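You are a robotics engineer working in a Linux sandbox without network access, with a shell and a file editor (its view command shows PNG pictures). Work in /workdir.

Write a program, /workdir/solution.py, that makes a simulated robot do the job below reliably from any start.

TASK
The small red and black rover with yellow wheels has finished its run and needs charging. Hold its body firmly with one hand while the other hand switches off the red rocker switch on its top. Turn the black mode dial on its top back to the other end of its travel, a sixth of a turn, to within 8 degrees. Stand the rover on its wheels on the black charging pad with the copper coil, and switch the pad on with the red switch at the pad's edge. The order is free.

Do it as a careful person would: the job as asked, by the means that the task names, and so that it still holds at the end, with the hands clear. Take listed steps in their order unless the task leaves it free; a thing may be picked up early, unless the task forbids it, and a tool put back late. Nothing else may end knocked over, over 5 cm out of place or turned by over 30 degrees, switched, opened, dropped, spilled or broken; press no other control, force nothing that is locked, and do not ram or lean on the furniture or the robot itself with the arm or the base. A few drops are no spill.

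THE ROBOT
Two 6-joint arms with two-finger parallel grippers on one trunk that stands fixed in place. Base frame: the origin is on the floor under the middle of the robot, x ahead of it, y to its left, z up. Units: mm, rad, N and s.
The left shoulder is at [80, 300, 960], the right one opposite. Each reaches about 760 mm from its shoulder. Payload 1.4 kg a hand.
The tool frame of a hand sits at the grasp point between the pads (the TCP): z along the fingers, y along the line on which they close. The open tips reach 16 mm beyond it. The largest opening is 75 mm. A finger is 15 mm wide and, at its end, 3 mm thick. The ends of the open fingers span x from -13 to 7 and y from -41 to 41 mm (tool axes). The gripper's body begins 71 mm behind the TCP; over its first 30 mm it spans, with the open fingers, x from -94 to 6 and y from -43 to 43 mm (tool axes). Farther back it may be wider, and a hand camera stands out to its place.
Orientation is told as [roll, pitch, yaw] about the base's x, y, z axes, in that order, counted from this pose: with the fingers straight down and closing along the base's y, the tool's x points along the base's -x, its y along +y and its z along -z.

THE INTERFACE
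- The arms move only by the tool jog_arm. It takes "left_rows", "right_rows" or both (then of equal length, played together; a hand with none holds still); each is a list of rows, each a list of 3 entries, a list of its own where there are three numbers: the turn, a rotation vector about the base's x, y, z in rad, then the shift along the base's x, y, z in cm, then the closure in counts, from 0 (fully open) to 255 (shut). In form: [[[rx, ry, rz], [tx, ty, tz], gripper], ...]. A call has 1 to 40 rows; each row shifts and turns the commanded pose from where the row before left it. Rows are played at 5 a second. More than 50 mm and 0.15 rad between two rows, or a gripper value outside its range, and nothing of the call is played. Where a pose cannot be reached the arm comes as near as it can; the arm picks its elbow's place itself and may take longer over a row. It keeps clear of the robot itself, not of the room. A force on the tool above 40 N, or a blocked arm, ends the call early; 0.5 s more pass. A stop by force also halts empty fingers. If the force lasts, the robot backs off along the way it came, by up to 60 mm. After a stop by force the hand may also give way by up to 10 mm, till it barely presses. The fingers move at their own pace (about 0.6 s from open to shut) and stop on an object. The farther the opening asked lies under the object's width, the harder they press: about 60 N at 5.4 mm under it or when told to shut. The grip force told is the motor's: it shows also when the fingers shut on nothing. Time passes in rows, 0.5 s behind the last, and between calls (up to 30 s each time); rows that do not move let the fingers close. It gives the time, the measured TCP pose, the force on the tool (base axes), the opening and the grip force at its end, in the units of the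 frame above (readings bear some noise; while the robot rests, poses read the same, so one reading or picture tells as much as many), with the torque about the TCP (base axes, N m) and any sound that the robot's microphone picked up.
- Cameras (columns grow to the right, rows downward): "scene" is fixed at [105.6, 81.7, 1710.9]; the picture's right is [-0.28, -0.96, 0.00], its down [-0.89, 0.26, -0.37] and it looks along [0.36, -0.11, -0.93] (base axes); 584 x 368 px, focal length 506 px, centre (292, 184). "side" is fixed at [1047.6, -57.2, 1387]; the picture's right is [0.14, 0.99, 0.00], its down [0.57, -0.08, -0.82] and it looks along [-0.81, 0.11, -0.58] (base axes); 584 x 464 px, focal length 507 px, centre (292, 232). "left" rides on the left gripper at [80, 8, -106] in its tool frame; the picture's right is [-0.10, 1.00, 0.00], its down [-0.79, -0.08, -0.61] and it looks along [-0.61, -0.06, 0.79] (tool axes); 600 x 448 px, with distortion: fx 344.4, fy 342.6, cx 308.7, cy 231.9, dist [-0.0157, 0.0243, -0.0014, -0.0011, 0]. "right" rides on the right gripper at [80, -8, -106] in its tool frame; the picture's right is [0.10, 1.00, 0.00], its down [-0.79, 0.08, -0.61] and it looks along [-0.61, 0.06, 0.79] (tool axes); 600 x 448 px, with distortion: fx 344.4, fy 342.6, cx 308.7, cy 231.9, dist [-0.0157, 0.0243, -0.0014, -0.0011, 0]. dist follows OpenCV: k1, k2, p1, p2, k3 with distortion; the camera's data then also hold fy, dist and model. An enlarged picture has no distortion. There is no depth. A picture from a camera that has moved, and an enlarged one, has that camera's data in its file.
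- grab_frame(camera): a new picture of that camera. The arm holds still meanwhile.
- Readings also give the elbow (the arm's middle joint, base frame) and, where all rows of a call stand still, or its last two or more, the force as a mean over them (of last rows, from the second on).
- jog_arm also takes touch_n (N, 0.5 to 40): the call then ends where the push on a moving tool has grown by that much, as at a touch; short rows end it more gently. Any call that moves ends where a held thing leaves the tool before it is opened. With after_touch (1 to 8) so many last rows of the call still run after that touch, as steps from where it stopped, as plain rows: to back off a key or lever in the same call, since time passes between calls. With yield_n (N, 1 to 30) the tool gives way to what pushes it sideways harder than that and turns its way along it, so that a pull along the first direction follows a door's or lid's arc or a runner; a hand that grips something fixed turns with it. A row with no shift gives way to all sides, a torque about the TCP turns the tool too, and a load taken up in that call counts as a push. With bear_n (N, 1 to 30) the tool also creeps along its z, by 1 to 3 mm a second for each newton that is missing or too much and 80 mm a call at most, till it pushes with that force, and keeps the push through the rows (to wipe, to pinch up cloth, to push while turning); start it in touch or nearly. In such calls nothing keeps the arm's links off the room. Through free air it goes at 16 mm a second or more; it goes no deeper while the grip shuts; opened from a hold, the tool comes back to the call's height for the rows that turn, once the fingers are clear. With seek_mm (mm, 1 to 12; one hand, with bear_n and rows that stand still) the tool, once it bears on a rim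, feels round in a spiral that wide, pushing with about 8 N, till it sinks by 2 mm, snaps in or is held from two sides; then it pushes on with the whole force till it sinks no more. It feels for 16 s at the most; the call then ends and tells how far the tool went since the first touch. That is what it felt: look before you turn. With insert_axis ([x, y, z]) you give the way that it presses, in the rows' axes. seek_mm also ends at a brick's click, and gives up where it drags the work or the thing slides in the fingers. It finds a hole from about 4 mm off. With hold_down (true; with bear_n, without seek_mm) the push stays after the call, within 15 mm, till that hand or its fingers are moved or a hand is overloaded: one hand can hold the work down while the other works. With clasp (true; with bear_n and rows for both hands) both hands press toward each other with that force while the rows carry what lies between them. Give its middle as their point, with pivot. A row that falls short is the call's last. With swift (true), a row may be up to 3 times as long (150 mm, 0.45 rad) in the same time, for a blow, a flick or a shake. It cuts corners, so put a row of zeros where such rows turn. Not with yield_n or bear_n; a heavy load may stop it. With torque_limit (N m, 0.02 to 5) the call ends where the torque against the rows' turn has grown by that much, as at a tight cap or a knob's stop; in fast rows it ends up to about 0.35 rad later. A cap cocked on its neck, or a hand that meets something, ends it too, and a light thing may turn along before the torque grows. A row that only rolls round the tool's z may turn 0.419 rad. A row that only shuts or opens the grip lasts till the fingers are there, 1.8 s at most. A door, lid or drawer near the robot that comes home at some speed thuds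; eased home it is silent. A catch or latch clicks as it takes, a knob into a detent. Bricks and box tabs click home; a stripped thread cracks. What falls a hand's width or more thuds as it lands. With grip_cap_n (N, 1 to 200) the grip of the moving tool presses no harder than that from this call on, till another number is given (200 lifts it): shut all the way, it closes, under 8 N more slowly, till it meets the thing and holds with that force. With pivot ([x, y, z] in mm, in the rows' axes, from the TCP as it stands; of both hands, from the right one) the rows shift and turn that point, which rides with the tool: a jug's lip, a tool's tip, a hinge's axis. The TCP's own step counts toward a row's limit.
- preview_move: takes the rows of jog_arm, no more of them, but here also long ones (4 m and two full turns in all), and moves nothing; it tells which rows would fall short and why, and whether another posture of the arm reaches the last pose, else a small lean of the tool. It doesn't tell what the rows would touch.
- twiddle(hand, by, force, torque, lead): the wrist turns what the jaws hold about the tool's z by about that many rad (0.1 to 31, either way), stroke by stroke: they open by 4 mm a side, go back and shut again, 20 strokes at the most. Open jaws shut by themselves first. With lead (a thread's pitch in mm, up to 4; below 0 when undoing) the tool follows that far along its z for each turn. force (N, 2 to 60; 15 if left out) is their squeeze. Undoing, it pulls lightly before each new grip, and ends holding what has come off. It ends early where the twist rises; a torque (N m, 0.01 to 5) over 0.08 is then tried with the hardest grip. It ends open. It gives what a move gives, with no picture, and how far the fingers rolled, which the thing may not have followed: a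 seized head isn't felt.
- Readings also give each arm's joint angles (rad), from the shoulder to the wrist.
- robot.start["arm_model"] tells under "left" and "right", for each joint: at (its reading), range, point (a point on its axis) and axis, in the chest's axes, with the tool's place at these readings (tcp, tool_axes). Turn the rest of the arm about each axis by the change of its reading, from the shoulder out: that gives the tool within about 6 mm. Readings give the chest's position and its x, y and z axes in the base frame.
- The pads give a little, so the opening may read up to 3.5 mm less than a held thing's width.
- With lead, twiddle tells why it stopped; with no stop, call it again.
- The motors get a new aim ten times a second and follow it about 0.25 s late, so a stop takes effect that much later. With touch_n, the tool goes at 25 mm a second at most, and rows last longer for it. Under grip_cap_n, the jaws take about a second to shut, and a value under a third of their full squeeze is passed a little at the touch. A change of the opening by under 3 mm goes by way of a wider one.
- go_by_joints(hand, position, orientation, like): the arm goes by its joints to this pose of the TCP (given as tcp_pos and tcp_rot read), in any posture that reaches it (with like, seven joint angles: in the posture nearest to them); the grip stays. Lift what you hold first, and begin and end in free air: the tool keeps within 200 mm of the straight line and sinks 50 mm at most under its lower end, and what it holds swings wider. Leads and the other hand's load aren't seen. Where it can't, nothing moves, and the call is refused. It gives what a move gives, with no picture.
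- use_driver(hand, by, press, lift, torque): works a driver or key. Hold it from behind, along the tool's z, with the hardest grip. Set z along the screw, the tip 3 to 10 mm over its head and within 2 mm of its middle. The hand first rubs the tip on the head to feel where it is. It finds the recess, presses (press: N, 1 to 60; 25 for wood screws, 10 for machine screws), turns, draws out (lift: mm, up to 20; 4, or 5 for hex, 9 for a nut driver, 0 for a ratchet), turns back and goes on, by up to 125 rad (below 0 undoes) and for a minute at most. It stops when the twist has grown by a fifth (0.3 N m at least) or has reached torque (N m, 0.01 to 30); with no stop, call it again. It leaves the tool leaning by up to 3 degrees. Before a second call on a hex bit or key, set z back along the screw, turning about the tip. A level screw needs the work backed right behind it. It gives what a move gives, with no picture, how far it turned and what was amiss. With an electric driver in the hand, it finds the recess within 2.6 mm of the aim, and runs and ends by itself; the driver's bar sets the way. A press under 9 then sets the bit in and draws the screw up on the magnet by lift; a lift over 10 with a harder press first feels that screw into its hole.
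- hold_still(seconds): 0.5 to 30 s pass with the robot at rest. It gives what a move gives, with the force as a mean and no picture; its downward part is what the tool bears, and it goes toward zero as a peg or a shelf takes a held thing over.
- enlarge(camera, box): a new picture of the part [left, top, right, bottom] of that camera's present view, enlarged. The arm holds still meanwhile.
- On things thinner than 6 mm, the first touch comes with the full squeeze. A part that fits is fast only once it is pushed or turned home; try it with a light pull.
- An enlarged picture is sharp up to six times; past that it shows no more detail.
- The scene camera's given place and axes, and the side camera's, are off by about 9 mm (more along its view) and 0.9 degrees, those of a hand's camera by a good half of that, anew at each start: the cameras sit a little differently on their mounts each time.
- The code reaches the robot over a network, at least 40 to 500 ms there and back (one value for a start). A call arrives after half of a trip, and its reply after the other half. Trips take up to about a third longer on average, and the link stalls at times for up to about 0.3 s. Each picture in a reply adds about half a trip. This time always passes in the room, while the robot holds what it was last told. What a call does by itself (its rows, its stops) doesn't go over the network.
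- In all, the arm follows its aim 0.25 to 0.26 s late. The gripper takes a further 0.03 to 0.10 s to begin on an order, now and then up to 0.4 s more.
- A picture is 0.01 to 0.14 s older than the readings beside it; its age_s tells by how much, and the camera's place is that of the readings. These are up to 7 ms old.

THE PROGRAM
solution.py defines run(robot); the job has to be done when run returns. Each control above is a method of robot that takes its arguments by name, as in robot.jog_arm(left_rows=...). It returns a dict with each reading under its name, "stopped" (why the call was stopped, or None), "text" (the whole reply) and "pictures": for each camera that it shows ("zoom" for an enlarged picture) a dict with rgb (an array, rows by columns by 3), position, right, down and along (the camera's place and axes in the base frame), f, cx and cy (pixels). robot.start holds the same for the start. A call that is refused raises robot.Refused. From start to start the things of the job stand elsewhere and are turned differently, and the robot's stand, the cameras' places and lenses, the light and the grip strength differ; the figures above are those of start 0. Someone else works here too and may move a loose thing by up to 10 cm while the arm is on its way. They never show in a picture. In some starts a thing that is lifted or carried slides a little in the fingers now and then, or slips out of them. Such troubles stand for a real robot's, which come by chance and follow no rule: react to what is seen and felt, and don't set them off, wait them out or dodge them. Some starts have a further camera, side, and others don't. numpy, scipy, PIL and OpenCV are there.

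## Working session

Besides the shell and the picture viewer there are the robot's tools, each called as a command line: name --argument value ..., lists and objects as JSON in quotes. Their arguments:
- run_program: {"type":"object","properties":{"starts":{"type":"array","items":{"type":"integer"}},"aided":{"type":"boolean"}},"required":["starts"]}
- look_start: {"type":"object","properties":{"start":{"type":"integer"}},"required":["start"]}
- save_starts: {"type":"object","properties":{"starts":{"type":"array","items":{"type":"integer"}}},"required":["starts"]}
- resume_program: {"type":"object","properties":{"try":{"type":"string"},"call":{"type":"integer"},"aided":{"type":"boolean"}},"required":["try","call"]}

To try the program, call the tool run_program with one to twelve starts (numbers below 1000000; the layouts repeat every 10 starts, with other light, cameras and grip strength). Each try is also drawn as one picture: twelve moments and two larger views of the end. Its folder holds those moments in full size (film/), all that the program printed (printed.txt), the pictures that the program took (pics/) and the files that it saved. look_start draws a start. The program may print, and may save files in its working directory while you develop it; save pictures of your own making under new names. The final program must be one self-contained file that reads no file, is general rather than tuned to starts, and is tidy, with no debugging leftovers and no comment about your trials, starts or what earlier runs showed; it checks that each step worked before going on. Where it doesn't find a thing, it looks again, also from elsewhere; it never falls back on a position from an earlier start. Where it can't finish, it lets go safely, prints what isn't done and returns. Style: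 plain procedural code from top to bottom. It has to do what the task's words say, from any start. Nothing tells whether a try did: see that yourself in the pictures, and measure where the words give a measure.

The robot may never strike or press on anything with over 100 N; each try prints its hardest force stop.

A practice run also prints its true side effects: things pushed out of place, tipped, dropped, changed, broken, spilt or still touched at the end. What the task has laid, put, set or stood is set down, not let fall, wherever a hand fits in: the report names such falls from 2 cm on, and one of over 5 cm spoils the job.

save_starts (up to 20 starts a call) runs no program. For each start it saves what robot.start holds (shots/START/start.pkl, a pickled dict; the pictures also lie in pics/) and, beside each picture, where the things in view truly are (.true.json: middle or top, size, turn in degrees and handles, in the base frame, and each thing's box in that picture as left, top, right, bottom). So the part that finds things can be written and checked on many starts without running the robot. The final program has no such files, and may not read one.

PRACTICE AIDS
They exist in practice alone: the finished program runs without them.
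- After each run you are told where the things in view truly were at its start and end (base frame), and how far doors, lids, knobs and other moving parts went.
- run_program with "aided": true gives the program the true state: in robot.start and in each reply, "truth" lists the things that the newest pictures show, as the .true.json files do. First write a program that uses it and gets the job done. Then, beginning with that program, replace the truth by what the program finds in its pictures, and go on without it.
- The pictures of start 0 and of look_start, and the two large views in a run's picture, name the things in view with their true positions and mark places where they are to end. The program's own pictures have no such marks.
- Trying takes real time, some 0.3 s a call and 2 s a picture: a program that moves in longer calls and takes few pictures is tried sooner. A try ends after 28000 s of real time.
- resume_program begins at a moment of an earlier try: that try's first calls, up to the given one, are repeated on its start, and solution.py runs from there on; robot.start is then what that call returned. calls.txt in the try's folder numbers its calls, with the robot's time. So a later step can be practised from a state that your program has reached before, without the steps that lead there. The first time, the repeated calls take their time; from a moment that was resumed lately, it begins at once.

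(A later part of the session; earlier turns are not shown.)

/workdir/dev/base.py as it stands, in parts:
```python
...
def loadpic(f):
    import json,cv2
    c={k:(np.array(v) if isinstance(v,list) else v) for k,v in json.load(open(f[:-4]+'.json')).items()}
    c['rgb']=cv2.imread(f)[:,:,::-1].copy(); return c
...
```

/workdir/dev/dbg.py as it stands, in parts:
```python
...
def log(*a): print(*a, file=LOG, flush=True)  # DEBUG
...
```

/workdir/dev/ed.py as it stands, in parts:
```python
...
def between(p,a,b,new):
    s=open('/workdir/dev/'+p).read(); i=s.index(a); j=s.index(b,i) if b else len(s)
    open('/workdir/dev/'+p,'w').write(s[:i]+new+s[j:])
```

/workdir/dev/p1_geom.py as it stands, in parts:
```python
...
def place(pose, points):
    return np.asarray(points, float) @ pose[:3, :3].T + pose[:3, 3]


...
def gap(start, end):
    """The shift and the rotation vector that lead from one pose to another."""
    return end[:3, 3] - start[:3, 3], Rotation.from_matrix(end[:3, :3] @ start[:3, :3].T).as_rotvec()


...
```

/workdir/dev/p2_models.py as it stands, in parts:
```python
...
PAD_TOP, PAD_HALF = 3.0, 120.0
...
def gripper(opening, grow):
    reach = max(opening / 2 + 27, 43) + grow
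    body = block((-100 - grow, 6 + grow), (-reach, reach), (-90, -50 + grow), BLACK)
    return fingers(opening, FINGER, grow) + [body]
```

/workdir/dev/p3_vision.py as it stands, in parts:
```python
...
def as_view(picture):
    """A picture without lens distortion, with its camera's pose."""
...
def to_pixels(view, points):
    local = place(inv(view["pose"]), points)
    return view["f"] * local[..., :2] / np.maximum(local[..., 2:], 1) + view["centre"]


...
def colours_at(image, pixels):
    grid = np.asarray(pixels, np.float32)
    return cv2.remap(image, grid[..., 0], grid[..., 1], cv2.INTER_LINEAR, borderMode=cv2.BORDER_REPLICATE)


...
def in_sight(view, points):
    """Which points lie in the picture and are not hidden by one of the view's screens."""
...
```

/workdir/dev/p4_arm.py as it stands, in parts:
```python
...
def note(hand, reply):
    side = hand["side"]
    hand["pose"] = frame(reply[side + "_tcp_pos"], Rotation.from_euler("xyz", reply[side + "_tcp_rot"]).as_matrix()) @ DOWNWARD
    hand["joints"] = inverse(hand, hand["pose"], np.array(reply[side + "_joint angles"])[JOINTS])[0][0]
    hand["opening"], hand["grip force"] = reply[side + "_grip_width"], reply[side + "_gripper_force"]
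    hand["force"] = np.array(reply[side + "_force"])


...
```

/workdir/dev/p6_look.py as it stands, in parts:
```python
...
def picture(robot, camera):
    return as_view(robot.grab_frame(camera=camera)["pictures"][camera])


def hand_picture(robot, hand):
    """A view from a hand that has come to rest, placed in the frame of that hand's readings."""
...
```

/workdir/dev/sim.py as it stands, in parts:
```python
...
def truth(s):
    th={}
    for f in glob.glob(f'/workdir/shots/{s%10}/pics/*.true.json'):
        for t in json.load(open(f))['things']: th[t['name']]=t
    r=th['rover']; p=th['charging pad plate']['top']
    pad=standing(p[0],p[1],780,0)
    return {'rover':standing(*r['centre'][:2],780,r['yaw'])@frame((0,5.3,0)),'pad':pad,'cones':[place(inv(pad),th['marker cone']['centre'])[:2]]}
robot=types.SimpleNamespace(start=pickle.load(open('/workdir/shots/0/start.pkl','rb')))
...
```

```bash
cd /workdir/dev; cat p4_arm.py p5_plan.py; grep -n "def find_cones" -A28 old/p3_vision.py; cat t31.py t32.py; cat lg.sh; cat ed.py
```

```text
# ---------------------------------------------------------------- the arms' kinematics

DOWNWARD = frame(axes=np.diag([-1.0, 1, -1]))
JOINTS = [0, 1, 3, 4, 5, 6]
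FULL_OPENING, FULL_SQUEEZE = 75.0, 200.0


def new_hand(robot, side):
    """Everything that is known about one arm."""
    model = robot.start["arm_model"][side]
    chest = frame(robot.start["chest position"], np.transpose(robot.start["chest axes"]))
    tool_axes = Rotation.from_matrix(np.transpose(model["tool_axes"])).as_matrix()
    hand = {"side": side, "sign": 1 if side == "left" else -1, "gape": FULL_OPENING,
            "sag": np.zeros(6), "lead": np.zeros(6), "push": np.zeros(6), "squeeze": FULL_SQUEEZE,
            "clicked": False, "offset": np.zeros(3),
            "home": np.array(model["at"])[JOINTS], "limits": np.array(model["range"])[JOINTS],
            "pivots": place(chest, model["point"])[JOINTS],
            "axes": unit(np.array(model["axis"])[JOINTS] @ chest[:3, :3].T),
            "home_pose": chest @ frame(model["tcp"], tool_axes)}
    note(hand, robot.start)
    hand["aim"] = hand["pose"]
    return hand


def note(hand, reply):
    side = hand["side"]
    hand["pose"] = frame(reply[side + "_tcp_pos"], Rotation.from_euler("xyz", reply[side + "_tcp_rot"]).as_matrix()) @ DOWNWARD
    hand["joints"] = inverse(hand, hand["pose"], np.array(reply[side + "_joint angles"])[JOINTS])[0][0]
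    hand["opening"], hand["grip force"] = reply[side + "_grip_width"], reply[side + "_gripper_force"]
    hand["force"] = np.array(reply[side + "_force"])


def forward(hand, joints):
    """For rows of joint angles: the tool's poses, and the joints' places and axes."""
    link = np.tile(np.eye(4), (len(joints), 1, 1))
    pivots, axes = [], []
    for pivot, axis, angles in zip(hand["pivots"], hand["axes"], (joints - hand["home"]).T):
        pivots.append(link[:, :3, :3] @ pivot + link[:, :3, 3])
        axes.append(link[:, :3, :3] @ axis)
        step = np.tile(np.eye(4), (len(joints), 1, 1))
        step[:, :3, :3] = Rotation.from_rotvec(angles[:, None] * axis).as_matrix()
        step[:, :3, 3] = pivot - step[:, :3, :3] @ pivot
        link = link @ step
    return link @ hand["home_pose"], np.stack(pivots, 1), np.stack(axes, 1)


def joint_steps(hand, joints, poses):
    """The joint steps that bring the tool to the poses (to first order), and how far off it is."""
    tools, pivots, axes = forward(hand, joints)
    miss = np.c_[(poses[:, :3, 3] - tools[:, :3, 3]) / 200,
                 Rotation.from_matrix(poses[:, :3, :3] @ tools[:, :3, :3].transpose(0, 2, 1)).as_rotvec()]
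    slope = np.concatenate([np.cross(axes, tools[:, None, :3, 3] - pivots) / 200, axes], 2)
    steps = np.linalg.solve(slope @ slope.transpose(0, 2, 1) + 1e-3 * np.eye(6), slope @ miss[..., None])
    return steps[..., 0], np.linalg.norm(miss, axis=1)


def inverse(hand, poses, near=None):
    """Joint angles for the poses, and how far they stay from the arm's limits (below 0: out of reach)."""
    poses = np.reshape(poses, (-1, 4, 4))
    joints = np.tile(hand["home"] if near is None else near, (len(poses), 1))
    if near is None:
        wrists = poses[:, :3, 3] - 167 * poses[:, :3, 2] - 44 * poses[:, :3, 0] - hand["pivots"][0]
        joints[:, 0] = np.arctan2(wrists[:, 1], wrists[:, 0]) * hand["axes"][0, 2]
        joints[:, 3] = 0.3
    low, high = hand["limits"].T
    miss, busy = np.ones(len(poses)), np.arange(len(poses))
    for _ in range(25):
        steps, miss[busy] = joint_steps(hand, joints[busy], poses[busy])
        steps *= np.minimum(1, 0.5 / (np.abs(steps).max(1, keepdims=True) + 1e-9))
        joints[busy] = np.clip(joints[busy] + steps, low, high)
        busy = busy[miss[busy] > 3e-4]
        if not len(busy):
            break
    room = np.minimum(joints - low - (0, 0, 0.22, 0, 0.2, 0), high - (0, 0, 0, 0, 0.2, 0) - joints)
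    room = (room * (1, 1, 0.6, 1, 1, 1)).min(1)
    return joints, np.where(miss < 2e-3, room, -1)


# ---------------------------------------------------------------- moving the soft arms

FRICTION = np.array([3, 13, 5, 4, 6, 4]) * 1e-3
LEAD_GAIN = np.array([1, 3, 1, 1, 1.5, 1])
STIFFNESS = np.array([80, 80, 80, 10, 10, 10]) * 1e3


class Trouble(Exception):
    """A step did not work."""


def give(hand, joints):
    """How far the joints give way to the force and torque (N, N mm) that the tool is to exert."""
    tools, pivots, axes = forward(hand, joints[None])
    return np.c_[np.cross(axes[0], tools[0, :3, 3] - pivots[0]), axes[0]] @ hand["push"] / STIFFNESS


def follow(robot, hand, path, **changes):
    """Plays joint angles, one set a row, aiming ahead of each joint by its sag and its friction.

    The hand's `gape` (the opening asked for) and `push` may be changed along the way."""
    ramps = {name: np.linspace(hand[name], value, len(path) + 1)[1:] for name, value in changes.items()}
    rows = []
    for index, (last, joints) in enumerate(zip([hand["joints"], *path], path)):
        hand.update({name: ramp[index] for name, ramp in ramps.items()})
        hand["lead"] = np.clip(hand["lead"] + LEAD_GAIN * (joints - last), -FRICTION, FRICTION)
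        aim = forward(hand, (joints + hand["sag"] + hand["lead"] + give(hand, joints))[None])[0][0]
        shift, rotation = gap(hand["aim"], aim)
        count = int(max(np.linalg.norm(shift) / 45, np.linalg.norm(rotation) / 0.14)) + 1
        closure = round(255 * (1 - hand["gape"] / FULL_OPENING))
        rows += [[(rotation / count).tolist(), (shift / count / 10).tolist(), closure]] * count
        hand["aim"] = aim
    for first in range(0, len(rows), 40):
        reply = robot.jog_arm(**{hand["side"] + "_rows": rows[first:first + 40]}, grip_cap_n=hand["squeeze"])
        note(hand, reply)
        hand["clicked"] |= "click" in reply["text"]
        trace(hand, reply)  # DEBUG
        if reply["stopped"]:
            hand.update(aim=hand["pose"], sag=np.zeros(6), lead=np.zeros(6), push=np.zeros(6))
            raise Trouble(f"the {hand['side']} arm was {reply['stopped']}")


def line(start, end, pace):
    """Poses from the one after `start` to `end`, at most `pace` mm (or a like turn) apart."""
    shift, rotation = gap(start, end)
    count = int(max(np.linalg.norm(shift), 250 * np.linalg.norm(rotation)) / pace) + 1
    return [nudged(start, shift * share, rotation * share) for share in np.arange(1, count + 1) / count]


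def glide(robot, hand, targets, pace, **changes):
    """Moves the tool in straight lines through the targets."""
    path = [hand["joints"]]
    for start, end in zip([hand["pose"], *targets], targets):
        for pose in line(start, end, pace):
            path.append(inverse(hand, pose, path[-1])[0][0])
    follow(robot, hand, path[1:], **changes)


def learn_sag(hand):
    """Takes whatever lag the push and the joints' friction cannot explain for sag."""
    lag = inverse(hand, hand["aim"], hand["joints"])[0][0] - hand["joints"] - give(hand, hand["joints"])
    hand["sag"] = np.clip(np.clip(hand["sag"], lag - FRICTION, lag + FRICTION), -0.15, 0.15)
    hand["lead"] = np.clip(lag - hand["sag"], -FRICTION, FRICTION)


def settle(robot, hand, target, within, tries):
    """Works off the lag of a tool that should be at the target."""
    for _ in range(tries):
        shift, rotation = gap(hand["pose"], target)
        log("    settle", shift, np.degrees(rotation), (hand["sag"] * 1000).round())  # DEBUG
        if np.linalg.norm(shift) < within and np.linalg.norm(rotation) < within / 100:
            return
        learn_sag(hand)
        glide(robot, hand, [target], 8)
    log("    unsettled", gap(hand["pose"], target)[0], np.degrees(gap(hand["pose"], target)[1]))  # DEBUG


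# ---------------------------------------------------------------- keeping clear

# Balls (x, y, z, radius) in the tool frame that wrap the gripper's body, its motor and its camera.
HAND_BALLS = np.array([(x, y, -80, 12) for x in (-86, -44, -2) for y in (-32, 0, 32)]
                      + [(-44, 0, z, 32) for z in (-110, -135, -160, -180)]
                      + [(-88, 0, -100, 18), (10, 0, -120, 12), (45, 0, -120, 12), (86, 0, -118, 24)])
# The arena's rim behind and beside the pad, and the pad's switch box, in the pad's frame.
FIXTURES = [((-208, -198, -50), (-190, 1500, 80)), ((-208, -198, -50), (1500, -180, 80)),
            ((-180, -60, 0), (-120, 60, 42))]
ROVER_BOXES = [((-55, -96, 0), (55, 85, 54)), ((-80, -67, 0), (80, -3, 66)), ((-13, 27, 0), (13, 53, 74))]
ROVER_RIM = np.array([(side * x, y, 20) for side in (-1, 1)
                      for x, y in ((20, -96), (55, -85), (80, -67), (80, -35), (80, -3), (55, 40), (55, 85))])
CONE_HEIGHT, CONE_FOOT = 89.0, 43.0
JOINT_WEIGHTS = np.array([1, 1, 0.7, 0.5, 0.5, 0.4])


def hand_balls(opening):
    """Balls that wrap the hand. Those of the fingers have no radius."""
    return np.vstack([[(x, side * (opening / 2 + outer), TIP - back, 0) for back, edge, _, outer in FINGER
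                       for x in (6, edge / 2, edge) for side in (-1, 1)], HAND_BALLS])


def arm_balls(hand, joints, opening):
    """The centres and radii of balls that wrap an arm at each of the joint settings."""
    tools, pivots, _ = forward(hand, joints)
    own = hand_balls(opening)
    centres = own[:, :3] @ tools[:, :3, :3].transpose(0, 2, 1) + tools[:, None, :3, 3]
    outward = unit(pivots[:, 4] - (tools @ (-44, 0, -167, 1))[:, :3])
    links = [pivots[:, 4] + 8 * outward, pivots[:, 4] + 26 * outward, (pivots[:, 3] + pivots[:, 4]) / 2]
    links += [pivots[:, 3] + share * (pivots[:, 2] - pivots[:, 3]) for share in (0, 0.25, 0.5, 0.75, 1)]
    return np.concatenate([centres, np.stack(links, 1)], 1), np.r_[own[:, 3], 36, 36, 38, 45, 42, 42, 42, 45]


def box_distance(points, boxes):
    beyond = np.array([np.maximum(np.subtract(low, points), np.subtract(points, high)) for low, high in boxes])
    return (np.linalg.norm(np.maximum(beyond, 0), axis=-1) + np.minimum(beyond.max(-1), 0)).min(0)


def room_distance(world, points):
    """How far points are from the rim, the pad's switch box and the cones."""
    local = place(inv(world["pad"]), points)
    distance = box_distance(local, FIXTURES)
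    for cone in world["cones"]:
        width = np.interp(local[..., 2], (8, 16, CONE_HEIGHT), (CONE_FOOT, 25, 10))
        aside, above = np.linalg.norm(local[..., :2] - cone, axis=-1) - width, local[..., 2] - CONE_HEIGHT
        distance = np.minimum(distance, np.where(above > 0, np.hypot(np.maximum(aside, 0), above), aside))
    return distance


def rover_distance(rover, points):
    """How far points are from the rover and from the ground it stands on."""
    local = place(inv(rover), points)
    return np.minimum(box_distance(local, ROVER_BOXES), local[..., 2])


def rate(hand, world, poses, opening):
    """Scores an array of tool poses by the arm's clearance (mm) and its room in the joints."""
    joints, room = inverse(hand, poses)
    scores = 250 * room - 10
    centres, radii = arm_balls(hand, joints[room > 0], opening)
    scores[room > 0] = np.minimum(scores[room > 0], (room_distance(world, centres) - radii).min(1))
    return scores.reshape(np.shape(poses)[:-2])


def travel(robot, hand, world, target, **changes):
    """Takes the tool to a pose in free air, raising the arm as far as it takes to pass over things."""
    goal, room = inverse(hand, target)
    if room[0] < -0.1:
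        raise Trouble(f"the {hand['side']} arm cannot reach where it is needed")
    best = None
    for lifts in sorted(itertools.product((0, 0.1, 0.2, 0.35), repeat=2), key=sum):
        stops = np.array([hand["joints"], hand["joints"], goal[0], goal[0]])
        stops[1:3, 1] -= lifts
        path = np.vstack([np.linspace(start, end, int(np.abs((end - start) * JOINT_WEIGHTS).max() / 0.05) + 2)[1:]
                          for start, end in zip(stops, stops[1:])])
        centres, radii = arm_balls(hand, np.vstack([stops[:1], path]), FULL_OPENING)
        distances = (np.minimum(room_distance(world, centres), rover_distance(world["rover"], centres)) - radii).min(1)
        steps = np.arange(len(distances))
        wanted = np.minimum(60, np.minimum(distances[0] + 4 * steps, distances[-1] + 4 * steps[::-1]) - 4)
        margin = (distances - wanted).min()
        if best is None or margin > best[0]:
            best = margin, path
        if margin >= 0:
            break
    log("  travel", hand["side"], lifts, round(best[0]), len(best[1]), goal[0].round(2).tolist())  # DEBUG
    follow(robot, hand, best[1], **changes)
    learn_sag(hand)


def leaning(hand, point, lean, yaw):
    """The tool's pose at a point, leaning outward from the shoulder by so many degrees."""
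    outward = unit((point - hand["pivots"][0]) * (1, 1, 0))
    return nudged(standing(*point, yaw) @ DOWNWARD, (0, 0, 0), np.cross(outward, (0, 0, 1)) * np.radians(lean))


def lookout(hand, world, point, distance):
    """The steepest pose in reach from which the hand's camera has a point in view beyond the fingers."""
    outward = point - hand["pivots"][0]
    bearing = np.degrees(np.arctan2(outward[1], outward[0]))
    eye = frame(distance * np.array([0.5, 0, -0.87]) - (80, 0, -106))
    poses = np.array([leaning(hand, point, lean, bearing) @ eye for lean in range(-15, 56, 5)])
    return poses[np.minimum(rate(hand, world, poses, FULL_OPENING), 30).argmax()]


# ---------------------------------------------------------------- ways to lead the rover by a wheel

WHEEL_RADIUS, WHEEL_BITE, WHEEL_LIFT, TYRE = 32.0, 9.0, 8.0, np.arange(56.5, 78)
# The rover's places in the pad's frame: before the pad, with only its caster off the pad, and over the coil.
DOCK, THRESHOLD, BERTH = standing(0, 190, 0, 0), standing(-5, 76, PAD_TOP, 4), standing(0, 3, PAD_TOP, 4)


def wheel_grips():
    """Grips across a tyre, each as close to the body as the fingers allow: their poses and scores."""
    edges = np.array([(x, side * y, TIP - back) for back in range(0, 70, 2) for x in (6, -5.8 - 0.93 * back)
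                      for y in (WHEEL_RADIUS, 40 + 0.25 * back) for side in (-1, 1)])
    own, grips = hand_balls(FULL_OPENING), []
    for side, yaw, slant, roll in itertools.product((-1, 1), (0, 180), range(-55, 56, 5), range(-30, 31, 10)):
        grip = (frame((0, AXLE_Y, WHEEL_RADIUS)) @ turn("x", roll) @ turn("y", slant) @ turn("z", yaw)
                @ DOWNWARD @ frame((0, 0, WHEEL_BITE - TIP)))
        x, _, z = place(grip, edges).T
        needed = np.select([z < DECK_TOP + 1, z < DECK_TOP + 15], [HALF_WIDTH + 2, 45], -np.inf) - side * x
        grip = nudged(grip, (side * max(TYRE.mean() + 1, needed.max()), 0, 0))
        x, _, z = place(inv(grip), [(side * spot, AXLE_Y, WHEEL_RADIUS) for spot in TYRE]).T
        touching = np.sum((z < TIP - 2) & (x < 6) & (x > -5.8 - 0.93 * (TIP - z)))
        centres = place(grip, own[:, :3])
        clearance = min((rover_distance(np.eye(4), centres) - own[:, 3])[own[:, 3] > 0].min(), centres[:, 2].min() + 4)
        if touching >= 7 and clearance > 8:
            grips.append((grip, min(3 * touching, 10 + 1.5 * clearance)))
    return [np.array(column) for column in zip(*grips)]


def approach(grip):
    """The poses over a wheel and next to it from which it is taken, with the fingertips well beside the deck."""
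    near = grip @ frame((0, 0, -34))
    across = place(near, (0, 0, TIP))[0]
    near = nudged(near, (np.copysign(max(0, 75 - abs(across)), across), 0, 0))
    return np.array([nudged(near @ frame((0, 0, -6)), (0, 0, 25)), near])


def rate_grips(hand, world, grips, spots):
    """Scores each wheel grip (rows) with the rover at each spot in the pad's frame (columns)."""
    rovers = world["pad"] @ np.array(spots)
    return np.minimum(rate(hand, world, rovers @ frame((0, 0, WHEEL_LIFT / 2)) @ grips[:, None], 2 * WHEEL_RADIUS),
                      rate(hand, world, rovers @ np.array([approach(grip)[0] for grip in grips])[:, None], FULL_OPENING))


def plan_lead(hands, worlds, ready):
    """The first stage of the easiest way to lead the rover to the threshold: a hand, its grip, the rover's route.

    A stage is what one grip can do. The wheels roll onto the pad along a lane square to its edge.
    Each hand is judged in the world as that hand sees it; `ready` is the hand already at the rover."""
    grips, quality = wheel_grips()
    world = worlds[ready["side"]]
    start, lane = inv(world["pad"]) @ world["rover"], [DOCK] + line(DOCK, THRESHOLD, 40)
    spots = [start] + [standing(x, y, 0, yaw) for x in (-70, -45, -20, 10, 50, 100) for y in (190, 240, 290, 350)
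                       for yaw in (-15, 0, 20)] + lane
    dock = len(spots) - len(lane)
    on_lane = np.arange(len(spots)) >= dock
    on_lane[0] = np.abs(place(start, [(side * 80, AXLE_Y, 0) for side in (-1, 1)])[:, :2]).max() < PAD_HALF

    scores = np.vstack([np.minimum(rate_grips(hand, worlds[hand["side"]], grips, spots), quality[:, None])
                        for hand in hands])
    sweep = np.array([room_distance(world, place(world["pad"] @ spot, ROVER_RIM)).min() for spot in spots])
    scores[:, 1:] = np.minimum(scores[:, 1:], sweep[1:] + 10)
    by_dock = np.c_[scores[:, :dock], np.minimum.accumulate(scores[:, dock:], axis=1)]
    stages = np.minimum(scores[:, :, None], np.where(on_lane[:, None], scores[:, None], by_dock[:, None]))
    places = np.array([np.r_[spot[:2, 3], 2 * yaw_of(spot)] for spot in spots])
    lengths = np.linalg.norm(places[:, None] - places, axis=2)
    costs = 2 + (30 / np.maximum(stages, 1)) ** 2 + 0.003 * lengths
    costs[stages < 5] = np.inf
    costs[:, 0, :-1] += 4 * (lengths[0, :-1] < 25)
    costs[:, 0] += 0.6 * np.repeat([hand is not ready for hand in hands], len(grips))[:, None]
    to_go = dijkstra(costs.min(0).T, indices=len(spots) - 1)
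    efforts = costs[:, 0, 1:] + to_go[1:]
    if np.isinf(efforts.min()):
        raise Trouble("there is no room to get at the rover")
    choice, end = np.unravel_index(efforts.argmin(), efforts.shape)
    stops = [start, spots[end + 1]] if on_lane[0] or end + 1 <= dock else [start, DOCK, spots[end + 1]]
    route = [start] + [pose for here, there in zip(stops, stops[1:]) for pose in line(here, there, 20)]
    log("  plan", hands[choice // len(grips)]["side"], brief(grips[choice % len(grips)] @ inv(DOWNWARD)), "to", places[end + 1] / (1, 1, 2), f"score {stages[choice, 0, end + 1]:.0f} effort {efforts.min():.1f}")  # DEBUG
    return hands[choice // len(grips)], grips[choice % len(grips)], [inv(start) @ pose for pose in route]


# ---------------------------------------------------------------- ways to hold the rover and to work its controls

CASTER = np.array([0.0, 63, 0])
GRIP_DEPTH, ENTRY_HEIGHT, ENTRY_PITCH, HELD_PITCH = 32.0, 6.5, 20.0, 11.0
TIPPED = frame((0, AXLE_Y, WHEEL_RADIUS)) @ turn("x", HELD_PITCH) @ frame((0, -AXLE_Y, -WHEEL_RADIUS))


def pinch(slant):
    """The hand's poses in the rover's frame for a grip on the body's rear edge, beside the caster.

    They are: on the lookout, behind the edge, round it, and holding it. The open hand points down
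    to lay its lower finger along the ground; shutting it raises the rover's rear a little."""
    ahead = (GRIP_DEPTH - HALF_LENGTH + CASTER[1] + 31 * np.sin(np.radians(slant))) / np.cos(np.radians(slant))
    tips = (frame(CASTER) @ turn("z", slant) @ frame((31, -ahead, (BELLY + DECK_TOP) / 2))
            @ turn("x", 90) @ turn("z", 180))
    heading, inside = tips[:3, 2], tips @ turn("x", -ENTRY_PITCH)
    lower_tip = place(inside, (0, -np.sign(inside[2, 1]) * FULL_OPENING / 2, 0))
    inside = nudged(inside, np.r_[tips[:2, 3], ENTRY_HEIGHT] - lower_tip) @ frame((0, 0, -TIP))
    return np.array([nudged(inside, (0, 0, 85) - 65 * heading + 45 * tips[:3, 0]), nudged(inside, -52 * heading), inside,
                     TIPPED @ tips @ frame((0, 0, -TIP))])


def wheeling(world):
    """The move, in the rover's frame, that wheels it along an arc till it is abreast of its berth."""
    offset = inv(world["pad"] @ BERTH) @ world["rover"]
    bend = turn("z", -yaw_of(offset) / 2)
    rise = PAD_TOP if offset[1, 3] > 50 else 0
    return frame((0, AXLE_Y, rise)) @ bend @ frame((0, -offset[1, 3], 0)) @ bend @ frame((0, -AXLE_Y, 0))


def plan_pinch(hand, world):
    """The best pinch on the rover, both where it stands and in its berth."""
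    pinches = np.array([pinch(slant) for slant in range(0, 31, 3)])
    scores = rate(hand, world, world["rover"] @ np.hstack([pinches, wheeling(world) @ pinches]), FULL_OPENING).min(1)
    log("  pinch scores", scores.round())  # DEBUG
    values = np.minimum(scores, 45) - 0.5 * np.arange(len(scores))
    if scores.max() < 5:
        raise Trouble("there is no room to hold the rover")
    return pinches[values.argmax()]


def from_above(hand, tip, yaw):
    """The pose that puts the fingertips at `tip`, leaning outward as far as the reach needs."""
    lean = np.clip(0.21 * (np.linalg.norm((tip - hand["pivots"][0])[:2]) - 410), 0, 50)
    return leaning(hand, tip, lean, yaw) @ frame((0, 0, -TIP))


def dial_grip(heading, tilt):
    """A grip across the dial, in the rover's frame, tilted about the line on which the fingers close."""
    tips = frame(DIAL) @ turn("z", heading) @ frame((2, 0, 4 + 6 * np.sin(np.radians(tilt)))) @ turn("y", -tilt)
    return tips @ DOWNWARD @ frame((0, 0, -TIP))


def plan_dial(hand, world, sweep):
    """The grips on the way through a turn of the dial, as upright as the reach allows."""
    arcs = np.array([[dial_grip(middle + share * sweep, tilt) for share in np.linspace(-0.5, 0.5, 9)]
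                     for tilt in range(10, 46, 5) for middle in (20, 30, 10, 40, 0)])
    scores = rate(hand, world, world["rover"] @ frame((0, 0, 15)) @ arcs, 44).min(1)
    log("  dial scores", scores.round())  # DEBUG
    return arcs[np.minimum(scores, 50).argmax()]


237:def find_cones(view, pad):
238-    """The places of the orange cones in the arena, in the pad's frame."""
239-    cell = 3.0
240-    grid = np.stack(np.meshgrid(np.arange(-185, 450, cell), np.arange(-175, 900, cell), 14.0), -1)[:, :, 0]
241-    points = place(pad, grid)
242-    red, green, blue = np.moveaxis(colours_at(view["image"], to_pixels(view, points)) + 12, -1, 0)
243-    orange = (red > 1.55 * green) & (green > 1.4 * blue) & in_sight(view, points.reshape(-1, 3)).reshape(red.shape)
244-    orange &= np.abs(grid[..., :2]).max(-1) > PAD_HALF
245-    blobs = cv2.morphologyEx(orange.astype(np.uint8), cv2.MORPH_OPEN, np.ones((3, 3), np.uint8))
246-    _, _, sizes, centres = cv2.connectedComponentsWithStats(cv2.dilate(blobs, np.ones((5, 5), np.uint8)))
247-    return [grid[0, 0, :2] + centre * cell for size, centre in zip(sizes[1:, 4], centres[1:]) if size * cell ** 2 > 1200]
248-
249-
from sim import *
for s in range(60):
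    st=pickle.load(open(f'/workdir/shots/{s}/start.pkl','rb')); w=truth(s); o=''
    for cam in ('scene','side','left'):
        if cam not in st['pictures']: o+=' side-- '; continue
        v=as_view(st['pictures'][cam]); c=find_cones(v,w['pad'])
        vis=in_sight(v,place(w['pad'],[[*w['cones'][0],20]]))[0]
        o+=f" {cam}{'+' if vis else '-'} "+' '.join(str((x-w['cones'][0]).round().astype(int).tolist()).replace(' ','') for x in c)
    print(s,o)
from sim import *
for d in sorted(glob.glob('/workdir/runs/01[789]*')):
    s=int(d.split('start')[1]); w=truth(s)
    print(s,[ [(x-w['cones'][0]).round().astype(int).tolist() for x in find_cones(as_view(loadpic(f)),w['pad'])] for f in sorted(glob.glob(d+'/pics/*_scene.png'))[1:3]])
#!/usr/bin/env python3
import sys,re,glob
for d in sys.argv[1:]:
    print('==',d); out=''
    for l in open(d+'/log.txt'):
        l=l.rstrip(); t=l.strip(); nums=lambda s:' '.join(str(round(float(x))) for x in re.findall(r'-?\d+\.\d*',s))
        if t.startswith('survey'): print(out); out=''; print(' S rover',nums(t.split('rover')[1].split('[array')[0]),end=' ')
        elif t.startswith('TROUBLE'): out+='\n !! '+t
        elif t.startswith('plan'): out+=f"plan({t.split()[1]} {nums(t.split('score')[0])} sc {t.split('score')[1].split()[0]}) "
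        elif re.match(r'shot \d+ (look|again|fingers|None|side)',t): w=t.split(); out+=f"#{w[1]}{w[2][0]}{w[3][1:]} "
        elif t.startswith('off'): out=out[:-1]+f"[{nums(t.split(']')[0])}] "
        elif t.startswith('still') and max(abs(float(x)) for x in re.findall(r'-?\d+\.\d*',t))>.4: out+=f'swing({nums(t)}) '
        elif t.startswith('lamp'): out+=f"lamp({nums(t)}) "
        elif re.match(r'dial -?\d',t): out+=f"dial({nums(t)}) "
        elif t.startswith('press'): out+=f"press{t.split()[1]}({nums(t)}) "
        elif t.startswith('unsettled') and max(abs(float(x)) for x in re.findall(r'-?\d+\.\d*',t))>3: out+=f"unsettled({nums(t)}) "
        elif t.startswith('haul') and max(abs(float(x)) for x in re.findall(r'-?\d+\.\d*',t))>18: out+=f"haul({nums(t.split(']')[0])}) "
        elif t.startswith('travel') and int(t.split(')')[1].split()[0])<-5: out+=f"travel({t.split()[1]} {t.split(')')[1].split()[0]}) "
        elif ' F [' in t:
            F=[float(x) for x in re.findall(r'-?\d+\.\d*',t.split(' F [')[1].split(']')[0])]
            if sum(f*f for f in F)>18**2: out+=f"F{round(sum(f*f for f in F)**.5)} "
            if 'heard' in t and 'click' not in t: out+=f"<{t.split('heard')[1]}> "
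    print(out)
def sub(p,*pairs):
    s=open('/workdir/dev/'+p).read()
    for a,b in pairs:
        assert s.count(a)==1,(p,a,s.count(a))
        s=s.replace(a,b)
    open('/workdir/dev/'+p,'w').write(s)
def between(p,a,b,new):
    s=open('/workdir/dev/'+p).read(); i=s.index(a); j=s.index(b,i) if b else len(s)
    open('/workdir/dev/'+p,'w').write(s[:i]+new+s[j:])
```

```bash
cd /workdir/dev; python3 - <<'E'
from ed import *
between('p6_look.py','def hand_picture','def close_up','''def hand_picture(robot, hand):
    """A view from a hand that has come to rest, placed in the frame of that hand's readings."""
    for _ in range(5):
        before = hand["pose"]
        note(hand, robot.hold_still(seconds=0.5))
        shift, rotation = gap(before, hand["pose"])
        log("  still", shift, np.degrees(rotation))  # DEBUG
        if np.linalg.norm(shift) < 0.5 and np.linalg.norm(rotation) < 0.004:
            break
    return dict(picture(robot, hand["side"]), pose=hand["pose"] @ hand["eye"],
                screens=[(gripper(hand["opening"], 3), hand["pose"])])


''')
E
./mk.sh dbg.py; cat sim.py; python3 t32.py; python3 t31.py | head -30
```

```text
import sys
for f in ('p1_geom','p2_models','p3_vision','p4_arm','p5_plan'): exec(open(f'/workdir/dev/{f}.py').read())
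import json,glob,pickle,time,types
from base import loadpic
np.set_printoptions(precision=1,suppress=True,linewidth=190)
def log(*a): print(*a)
def brief(p): return f"{p[:3,3]} {Rotation.from_matrix(p[:3,:3]).as_euler(chr(88)+chr(89)+chr(90),degrees=True)}"
def truth(s):
    th={}
    for f in glob.glob(f'/workdir/shots/{s%10}/pics/*.true.json'):
        for t in json.load(open(f))['things']: th[t['name']]=t
    r=th['rover']; p=th['charging pad plate']['top']
    pad=standing(p[0],p[1],780,0)
    return {'rover':standing(*r['centre'][:2],780,r['yaw'])@frame((0,5.3,0)),'pad':pad,'cones':[place(inv(pad),th['marker cone']['centre'])[:2]]}
robot=types.SimpleNamespace(start=pickle.load(open('/workdir/shots/0/start.pkl','rb')))
L=new_hand(robot,'left'); R=new_hand(robot,'right')
0 [[[-24, -12]], [[-16, -16]]]
4 [[[0, -20]], [[0, -20]]]
10 [[], []]
11 [[[-6, -6]], [[-6, -6]]]
12 [[[9, -8]], [[9, -8]]]
14 [[[-4, 0]], [[-4, 0]]]
16 [[[-9, -24]], [[-9, -24]]]
13 [[[-10, -6]], [[-10, -6]]]
15 [[[-14, -18]], [[-14, -18]]]
17 [[[-26, -18]], [[-26, -18]]]
18 [[[12, -8]], [[12, -8]]]
19 [[[-36, 4]], [[-36, 4]]]
21 [[[6, -34]], [[6, -34]]]
22 [[], []]
0  scene+  side+ [-4,-20] left+ [-4,-8]
1  scene+  side+ [10,2] left- [-6,-26]
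2  scene+  side-  left+ [-11,-8]
3  scene+ [18,-14] side+ [26,-10] left+ [-14,2]
4  scene+ [8,-28] side+ [16,-8] left+ [-40,-8]
5  scene+ [-6,-18] side+ [6,-26] left+ [2,-6]
6  scene+ [-17,4] side-  left+ [-13,-36]
7  scene+  side+ [26,-6] left+ [-26,-26]
8  scene+  side+ [12,0] left+ [-16,-4]
9  scene-  side+ [20,0] left+ [-12,-12]
10  scene-  side+ [12,-12] left+ [-4,-8]
11  scene+ [-6,-6] side-  left+ [-30,22] [-150,42]
12  scene+  side+ [17,-12] left+ [-7,-8]
13  scene+ [-10,-18] side-  left+ [-18,-2]
14  scene+  side-  left+ [-24,-4]
15  scene+ [-2,10] side+ [18,-14] left+ [2,-10]
16  scene+ [3,-40] side+ [11,-12] left+ [-5,-8]
17  scene+  side+ [6,-22] left+ [-18,-18]
18  scene+  side+ [-4,0] left+ [-28,-8]
19  scene+  side+ [8,-12] left+ [-20,-8]
20  scene-  side+ [16,-20] left+ [-24,-20]
21  scene+ [6,-34] side+ [6,-22] left+ [-18,26] [-130,54]
22  scene-  side+ [13,-12] left+ [-15,-8]
23  scene+ [2,2] side-  left+ [-14,2]
24  scene-  side+ [16,-16] left+ 
25  scene+  side-  left+ [6,-6]
26  scene+ [7,0] side-  left+ 
27  scene+  side+ [18,-14] left+ [-18,-30]
28  scene+ [24,-24] side+ [16,-16] left+ [-20,-8]
29  scene+  side+ [24,4] left+ [-16,-12]
```

run_program --starts '[19]'

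```text
start 19: the program ran to its end; ended at 223 s after 121 calls; force stops 0; side effects: none; picture: runs/021_start19/film.png
truly, at the start (base frame, mm): rover middle [545.0, 142.0, 807.0], turned 44.0 degrees; rover power switch middle [545.0, 94.0, 836.0], turned to 12.0 degrees (shut -12.0, open 12.0); rover mode dial middle [514.0, 174.0, 844.0], turned to 60.0 degrees (shut 0.0, open 60.0); charging pad plate top [530.0, -150.0, 783.0], turned 0.0 degrees; charging pad power switch middle [380.0, -131.0, 812.0], turned to -12.0 degrees (shut -12.0, open 12.0); marker cone middle [448.0, 400.0, 824.0], turned 51.0 degrees; rover left wheel middle [615.0, 167.0, 812.0], turned to 0.0 degrees (shut 0.0, open 360.0); rover go button middle [594.0, 127.0, 838.0], slid to -0.0 (shut 0.0, open 3.0); rover right wheel middle [517.0, 73.0, 812.0], turned to 0.0 degrees (shut 0.0, open 360.0)
truly, at the end (base frame, mm): rover middle [541.0, -147.0, 810.0], turned 2.0 degrees; rover power switch middle [510.0, -183.0, 839.0], turned to -12.0 degrees (shut -12.0, open 12.0); rover mode dial middle [539.0, -102.0, 847.0], turned to 0.0 degrees (shut 0.0, open 60.0); charging pad plate top [530.0, -150.0, 783.0], turned 0.0 degrees; charging pad power switch middle [380.0, -129.0, 812.0], turned to 12.0 degrees (shut -12.0, open 12.0); marker cone middle [448.0, 400.0, 824.0], turned 51.0 degrees; rover right wheel middle [474.0, -179.0, 815.0], turned to 77.7 degrees (shut 0.0, open 360.0)
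truly, parts that move: rover power switch turns from -12 (shut) to 12 (open) degrees: 12 at the start, -12 to 12 on the way, -12 at the end; rover mode dial turns from 0 (shut) to 60 (open) degrees: 60 at the start, -0 to 60 on the way, 0 at the end; charging pad power switch turns from -12 (shut) to 12 (open) degrees: -12 at the start, -12 to 12 on the way, 12 at the end; rover left wheel turns from 0 (shut) to 360 (open) degrees: 0 at the start, 0 to 415.1 on the way, 415.1 at the end; rover go button slides from 0 (shut) to 3 (open) mm: -0 at the start, -0 to -0 on the way, -0 at the end; rover right wheel turns from 0 (shut) to 360 (open) degrees: 0 at the start, 0 to 79.6 on the way, 77.7 at the end
A step failed: the rover may have been moved.
The rover is off, its dial is back, and it is charging.
```

```bash
cd /workdir; dev/lg.sh runs/021*; grep -n "still" runs/021_start19/log.txt; ls runs/021_start19 runs/021_start19/pics; cat shots/10/pics/*scene.true.json | python3 -c "
import json,sys
for t in json.load(sys.stdin)['things']: print(t)"; grep -h -A12 'marker cone' shots/10/pics/*side.true.json | head -40
```

```text
== runs/021_start19
#0f.91 #1f.97 
 S rover 11 296 0 0 1 44 #4l.85[24 -19 -3] 
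 !! TROUBLE the rover may have been moved
 S rover 11 296 0 0 0 44 #7l.85[24 -18 -2] plan(left -84 -34 38 -11 -20 4 -5 76 4 sc 19) #8a.69[-1 2 -2] 
 S rover 1 82 4 -2 0 6 #12l.80[18 -15 8] #13a.52[2 -4 -2] #16l.82[29 -7 2] #17a.79[0 -3 -2] press2(-1 -2 -5) #19a.73[-1 2 1] lamp(81 48) swing(1 0 1 0 0 0) #20a.67[0 5 -3] dial(-29 167) swing(-2 0 -2 0 1 0) #22a.75[4 -2 2] dial(31 166) 
 S rover 9 10 8 0 0 2 #25l.75[23 -7 6] swing(0 0 0 0 0 0) #26a.84[-1 -2 -3] press2(0 1 -3) #28a.82[0 0 0] lamp(236 70) 
 S rover 8 10 8 1 1 2 
11:  still [0. 0. 0.] [0. 0. 0.]
23:  still [ 0.  -0.3  0. ] [-0.   0.  -0.1]
29:  still [0.2 0.2 0.2] [-0.1  0.1  0.2]
72:  still [-0.1  0.  -0.1] [0. 0. 0.]
78:  still [0.  0.  0.1] [0. 0. 0.]
98:  still [0.  0.  0.1] [ 0.  -0.1 -0. ]
103:  still [ 0.1 -0.1  0.1] [ 0.  -0.1  0. ]
120:  still [0.1 0.1 0.2] [0.1 0.  0. ]
128:  still [0.8 0.5 0.7] [-0.  -0.1 -0. ]
129:  still [0.1 0.1 0. ] [0. 0. 0.]
157:  still [-2.2 -0.4 -1.8] [-0.3  0.7  0. ]
158:  still [0. 0. 0.] [0. 0. 0.]
175:  still [-0.1  0.1  0. ] [0. 0. 0.]
180:  still [ 0.2  0.  -0.5] [0. 0. 0.]
181:  still [0.1 0.  0. ] [0. 0. 0.]
191:  still [0.  0.2 0.1] [0. 0. 0.]
runs/021_start19:
calls.txt
dbg_00.jpg
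dbg_01.jpg
dbg_02.jpg
dbg_03.jpg
dbg_04.jpg
dbg_05.jpg
dbg_06.jpg
dbg_07.jpg
dbg_08.jpg
dbg_09.jpg
dbg_10.jpg
dbg_11.jpg
dbg_12.jpg
dbg_13.jpg
dbg_14.jpg
dbg_15.jpg
dbg_16.jpg
dbg_17.jpg
dbg_18.jpg
dbg_19.jpg
dbg_20.jpg
dbg_21.jpg
dbg_22.jpg
dbg_23.jpg
dbg_24.jpg
dbg_25.jpg
dbg_26.jpg
dbg_27.jpg
dbg_28.jpg
dbg_29.jpg
dbg_30.jpg
film
film.png
log.txt
pics
printed.txt
solution.py

runs/021_start19/pics:
000_left.json
000_left.png
000_right.json
000_right.png
000_scene.json
000_scene.png
000_side.json
000_side.png
002_left.json
002_left.png
005_right.json
005_right.png
006_scene.json
006_scene.png
007_zoom.json
007_zoom.png
008_zoom.json
008_zoom.png
012_left.json
012_left.png
015_scene.json
015_scene.png
016_zoom.json
016_zoom.png
017_zoom.json
017_zoom.png
021_left.json
021_left.png
025_left.json
025_left.png
046_zoom.json
046_zoom.png
053_scene.json
053_scene.png
054_zoom.json
054_zoom.png
055_zoom.json
055_zoom.png
059_left.json
059_left.png
063_left.json
063_left.png
068_zoom.json
068_zoom.png
074_zoom.json
074_zoom.png
078_right.json
078_right.png
081_right.json
081_right.png
088_zoom.json
088_zoom.png
094_right.json
094_right.png
099_right.json
099_right.png
108_zoom.json
108_zoom.png
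118_right.json
118_right.png
126_scene.json
126_scene.png
127_zoom.json
127_zoom.png
128_zoom.json
128_zoom.png
131_right.json
131_right.png
136_right.json
136_right.png
138_zoom.json
138_zoom.png
143_right.json
143_right.png
146_scene.json
146_scene.png
147_zoom.json
147_zoom.png
148_zoom.json
148_zoom.png
{'name': 'rover', 'centre': [476.0, 116.0, 807.0], 'size': [110.0, 181.0, 54.0], 'yaw': 30.0, 'tilt': 0, 'foot_top_z': [780.0, 834.0], 'box': [142, 165, 221, 268]}
{'name': 'rover power switch', 'centre': [465.0, 70.0, 836.0], 'handles': [[469.0, 62.0, 844.0], [459.0, 79.0, 840.0]], 'moves': 'turns', 'axis': [-0.86, -0.5, 0.0], 'pivot': [465.0, 69.0, 834.0], 'now': 12.0, 'shut_open': [-12.0, 12.0], 'box': [196, 189, 209, 205]}
{'name': 'rover mode dial', 'centre': [453.0, 155.0, 844.0], 'handles': [[453.0, 155.0, 846.0]], 'moves': 'turns', 'axis': [0.0, 0.0, -1.0], 'pivot': [453.0, 155.0, 834.0], 'now': 60.0, 'shut_open': [0.0, 60.0], 'box': [167, 229, 184, 245]}
{'name': 'charging pad plate', 'top': [530.0, -100.0, 783.0], 'size': [220.0, 220.0], 'yaw': 0.0}
{'name': 'charging pad power switch', 'centre': [380.0, -81.0, 812.0], 'handles': [[380.0, -91.0, 816.0], [380.0, -72.0, 820.0]], 'moves': 'turns', 'axis': [-1.0, 0.0, 0.0], 'pivot': [380.0, -80.0, 810.0], 'now': -12.0, 'shut_open': [-12.0, 12.0], 'box': [283, 157, 299, 175]}
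{'name': 'marker cone', 'centre': [392.0, 450.0, 824.0], 'size': [60.0, 60.0, 89.0], 'yaw': 51.0, 'tilt': 0, 'foot_top_z': [780.0, 869.0]}
{'name': 'rover left wheel', 'centre': [550.0, 124.0, 812.0], 'moves': 'turns', 'axis': [0.86, 0.5, 0.0], 'pivot': [548.0, 123.0, 812.0], 'now': 0.0, 'shut_open': [0.0, 360.0], 'box': [140, 177, 159, 211]}
{'name': 'rover go button', 'centre': [520.0, 90.0, 838.0], 'handles': [[520.0, 90.0, 842.0]], 'moves': 'slides', 'axis': [0.0, 0.0, -1.0], 'now': -0.0, 'shut_open': [0.0, 3.0], 'box': [167, 181, 178, 192]}
{'name': 'rover right wheel', 'centre': [432.0, 56.0, 812.0], 'moves': 'turns', 'axis': [0.86, 0.5, 0.0], 'pivot': [434.0, 57.0, 812.0], 'now': 0.0, 'shut_open': [0.0, 360.0], 'box': [214, 187, 232, 222]}
{"time_s": 0.0, "things": [{"name": "rover", "centre": [476.0, 116.0, 807.0], "size": [110.0, 181.0, 54.0], "yaw": 30.0, "tilt": 0, "foot_top_z": [780.0, 834.0], "box": [263, 308, 385, 381]}, {"name": "rover power switch", "centre": [465.0, 70.0, 836.0], "handles": [[469.0, 62.0, 844.0], [459.0, 79.0, 840.0]], "moves": "turns", "axis": [-0.86, -0.5, 0.0], "pivot": [465.0, 69.0, 834.0], "now": 12.0, "shut_open": [-12.0, 12.0], "box": [289, 313, 308, 326]}, {"name": "rover mode dial", "centre": [453.0, 155.0, 844.0], "handles": [[453.0, 155.0, 846.0]], "moves": "turns", "axis": [0.0, 0.0, -1.0], "pivot": [453.0, 155.0, 834.0], "now": 60.0, "shut_open": [0.0, 60.0], "box": [342, 322, 359, 343]}, {"name": "charging pad plate", "top": [530.0, -100.0, 783.0], "size": [220.0, 220.0], "yaw": 0.0}, {"name": "charging pad power switch", "centre": [380.0, -81.0, 812.0], "handles": [[380.0, -91.0, 816.0], [380.0, -72.0, 820.0]], "moves": "turns", "axis": [-1.0, 0.0, 0.0], "pivot": [380.0, -80.0, 810.0], "now": -12.0, "shut_open": [-12.0, 12.0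], "box": [236, 259, 255, 272]}, {"name": "marker cone", "centre": [392.0, 450.0, 824.0], "size": [60.0, 60.0, 89.0], "yaw": 51.0, "tilt": 0, "foot_top_z": [780.0, 869.0], "box": [514, 367, 572, 426]}, {"name": "rover left wheel", "centre": [550.0, 124.0, 812.0], "moves": "turns", "axis": [0.86, 0.5, 0.0], "pivot": [548.0, 123.0, 812.0], "now": 0.0, "shut_open": [0.0, 360.0], "box": [283, 368, 327, 402]}, {"name": "rover go button", "centre": [520.0, 90.0, 838.0], "handles": [[520.0, 90.0, 842.0]], "moves": "slides", "axis": [0.0, 0.0, -1.0], "now": -0.0, "shut_open": [0.0, 3.0], "box": [288, 345, 300, 357]}, {"name": "rover right wheel", "centre": [432.0, 56.0, 812.0], "moves": "turns", "axis": [0.86, 0.5, 0.0], "pivot": [434.0, 57.0, 812.0], "now": 0.0, "shut_open": [0.0, 360.0], "box": [280, 296, 318, 312]}]}
```

```bash
cd /workdir/dev; cat > t33.py <<'E'
from sim import *
def mk(heights,blur,thr):
    def f(view,pad):
        cell = 4.0
        xs, ys = np.meshgrid(np.arange(-170, 450, cell), np.arange(PAD_HALF + 30, 900, cell))
        orange = np.zeros(xs.shape, np.float32)
        for height in heights:
            points = place(pad, np.dstack([xs, ys, np.full(xs.shape, height)]))
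            red, green, blue = np.moveaxis(colours_at(view["image"], to_pixels(view, points)) + 12, -1, 0)
            orange += (red > 1.45 * green) & (green > 1.3 * blue) & in_sight(view, points.reshape(-1, 3)).reshape(xs.shape)
        orange = cv2.GaussianBlur(orange / len(heights), (0, 0), blur / cell)
        peaks = (orange > thr) & (orange == cv2.dilate(orange, np.ones((31, 31), np.uint8)))
        return list(np.c_[xs[peaks], ys[peaks]]), orange[peaks]
    return f
views=[]
for d in sorted(glob.glob('/workdir/runs/01[789]*')):
    s=int(d.split('start')[1]); w=truth(s)
    views.append(('parked',s,as_view(loadpic(sorted(glob.glob(d+'/pics/*_scene.png'))[1])),w))
for s in range(60):
    st=pickle.load(open(f'/workdir/shots/{s}/start.pkl','rb')); w=truth(s)
    for cam in ('side','left'):
        if cam in st['pictures']: views.append((cam,s,as_view(st['pictures'][cam]),w))
for args in [((4,15,30,75),16,.25),((4,15,30,75),28,.15),((4,15,30,75),36,.1),((14,),28,.15),((4,25,50),30,.13),((8,40),30,.13)]:
    f=mk(*args); print(args)
    for kind in ('parked','side','left'):
        errs=[];miss=[];extra=0;pk=[]
        for k,s,v,w in views:
            if k!=kind: continue
            c,p=f(v,w['pad'])
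            e=[np.linalg.norm(x-w['cones'][0]) for x in c]
            if e and min(e)<70: errs.append(min(e)); extra+=len(e)-1; pk.append(p[np.argmin(e)])
            else: miss.append(s); extra+=len(e)
        print('  ',kind,'med %.0f max %.0f'%(np.median(errs),max(errs)),'peak min %.2f med %.2f'%(min(pk),np.median(pk)),'miss',miss,'extra',extra)
E
python3 t33.py
```

```text
((4, 15, 30, 75), 16, 0.25)
   parked med 21 max 36 peak min 0.59 med 0.65 miss [10, 22] extra 0
   side med 20 max 37 peak min 0.44 med 0.67 miss [2, 6, 11, 13, 14, 23, 25, 26, 30, 31, 34, 35, 37, 38, 41, 43, 46, 58] extra 0
   left med 20 max 41 peak min 0.25 med 0.58 miss [24, 26, 34] extra 4
((4, 15, 30, 75), 28, 0.15)
   parked med 17 max 36 peak min 0.32 med 0.40 miss [10, 22] extra 0
   side med 19 max 38 peak min 0.24 med 0.40 miss [2, 6, 11, 13, 14, 23, 25, 26, 30, 31, 34, 35, 37, 38, 41, 43, 46, 58] extra 0
   left med 24 max 42 peak min 0.16 med 0.35 miss [4, 24, 26, 34, 54, 56] extra 4
((4, 15, 30, 75), 36, 0.1)
   parked med 17 max 36 peak min 0.22 med 0.28 miss [10, 22] extra 0
   side med 20 max 44 peak min 0.17 med 0.30 miss [2, 6, 11, 13, 14, 23, 25, 26, 30, 31, 34, 35, 37, 38, 41, 43, 46, 58] extra 0
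   left med 28 max 57 peak min 0.11 med 0.26 miss [4, 24, 26, 34, 54, 56] extra 4
((14,), 28, 0.15)
   parked med 16 max 33 peak min 0.34 med 0.43 miss [10, 22] extra 0
   side med 16 max 44 peak min 0.28 med 0.47 miss [2, 6, 11, 13, 14, 23, 25, 26, 30, 31, 34, 35, 37, 38, 41, 43, 46, 58] extra 0
   left med 21 max 40 peak min 0.16 med 0.44 miss [26, 34] extra 5
((4, 25, 50), 30, 0.13)
   parked med 15 max 34 peak min 0.30 med 0.38 miss [10, 22] extra 0
   side med 19 max 41 peak min 0.23 med 0.39 miss [2, 6, 11, 13, 14, 23, 25, 26, 30, 31, 34, 35, 37, 38, 41, 43, 46, 58] extra 0
   left med 28 max 49 peak min 0.14 med 0.34 miss [4, 24, 26, 34, 54, 56] extra 1
((8, 40), 30, 0.13)
   parked med 15 max 34 peak min 0.30 med 0.38 miss [10, 22] extra 0
   side med 19 max 40 peak min 0.24 med 0.40 miss [2, 6, 11, 13, 14, 23, 25, 26, 30, 31, 34, 35, 37, 38, 41, 43, 46, 58] extra 0
   left med 29 max 49 peak min 0.15 med 0.36 miss [4, 24, 26, 34, 54, 56] extra 2
```

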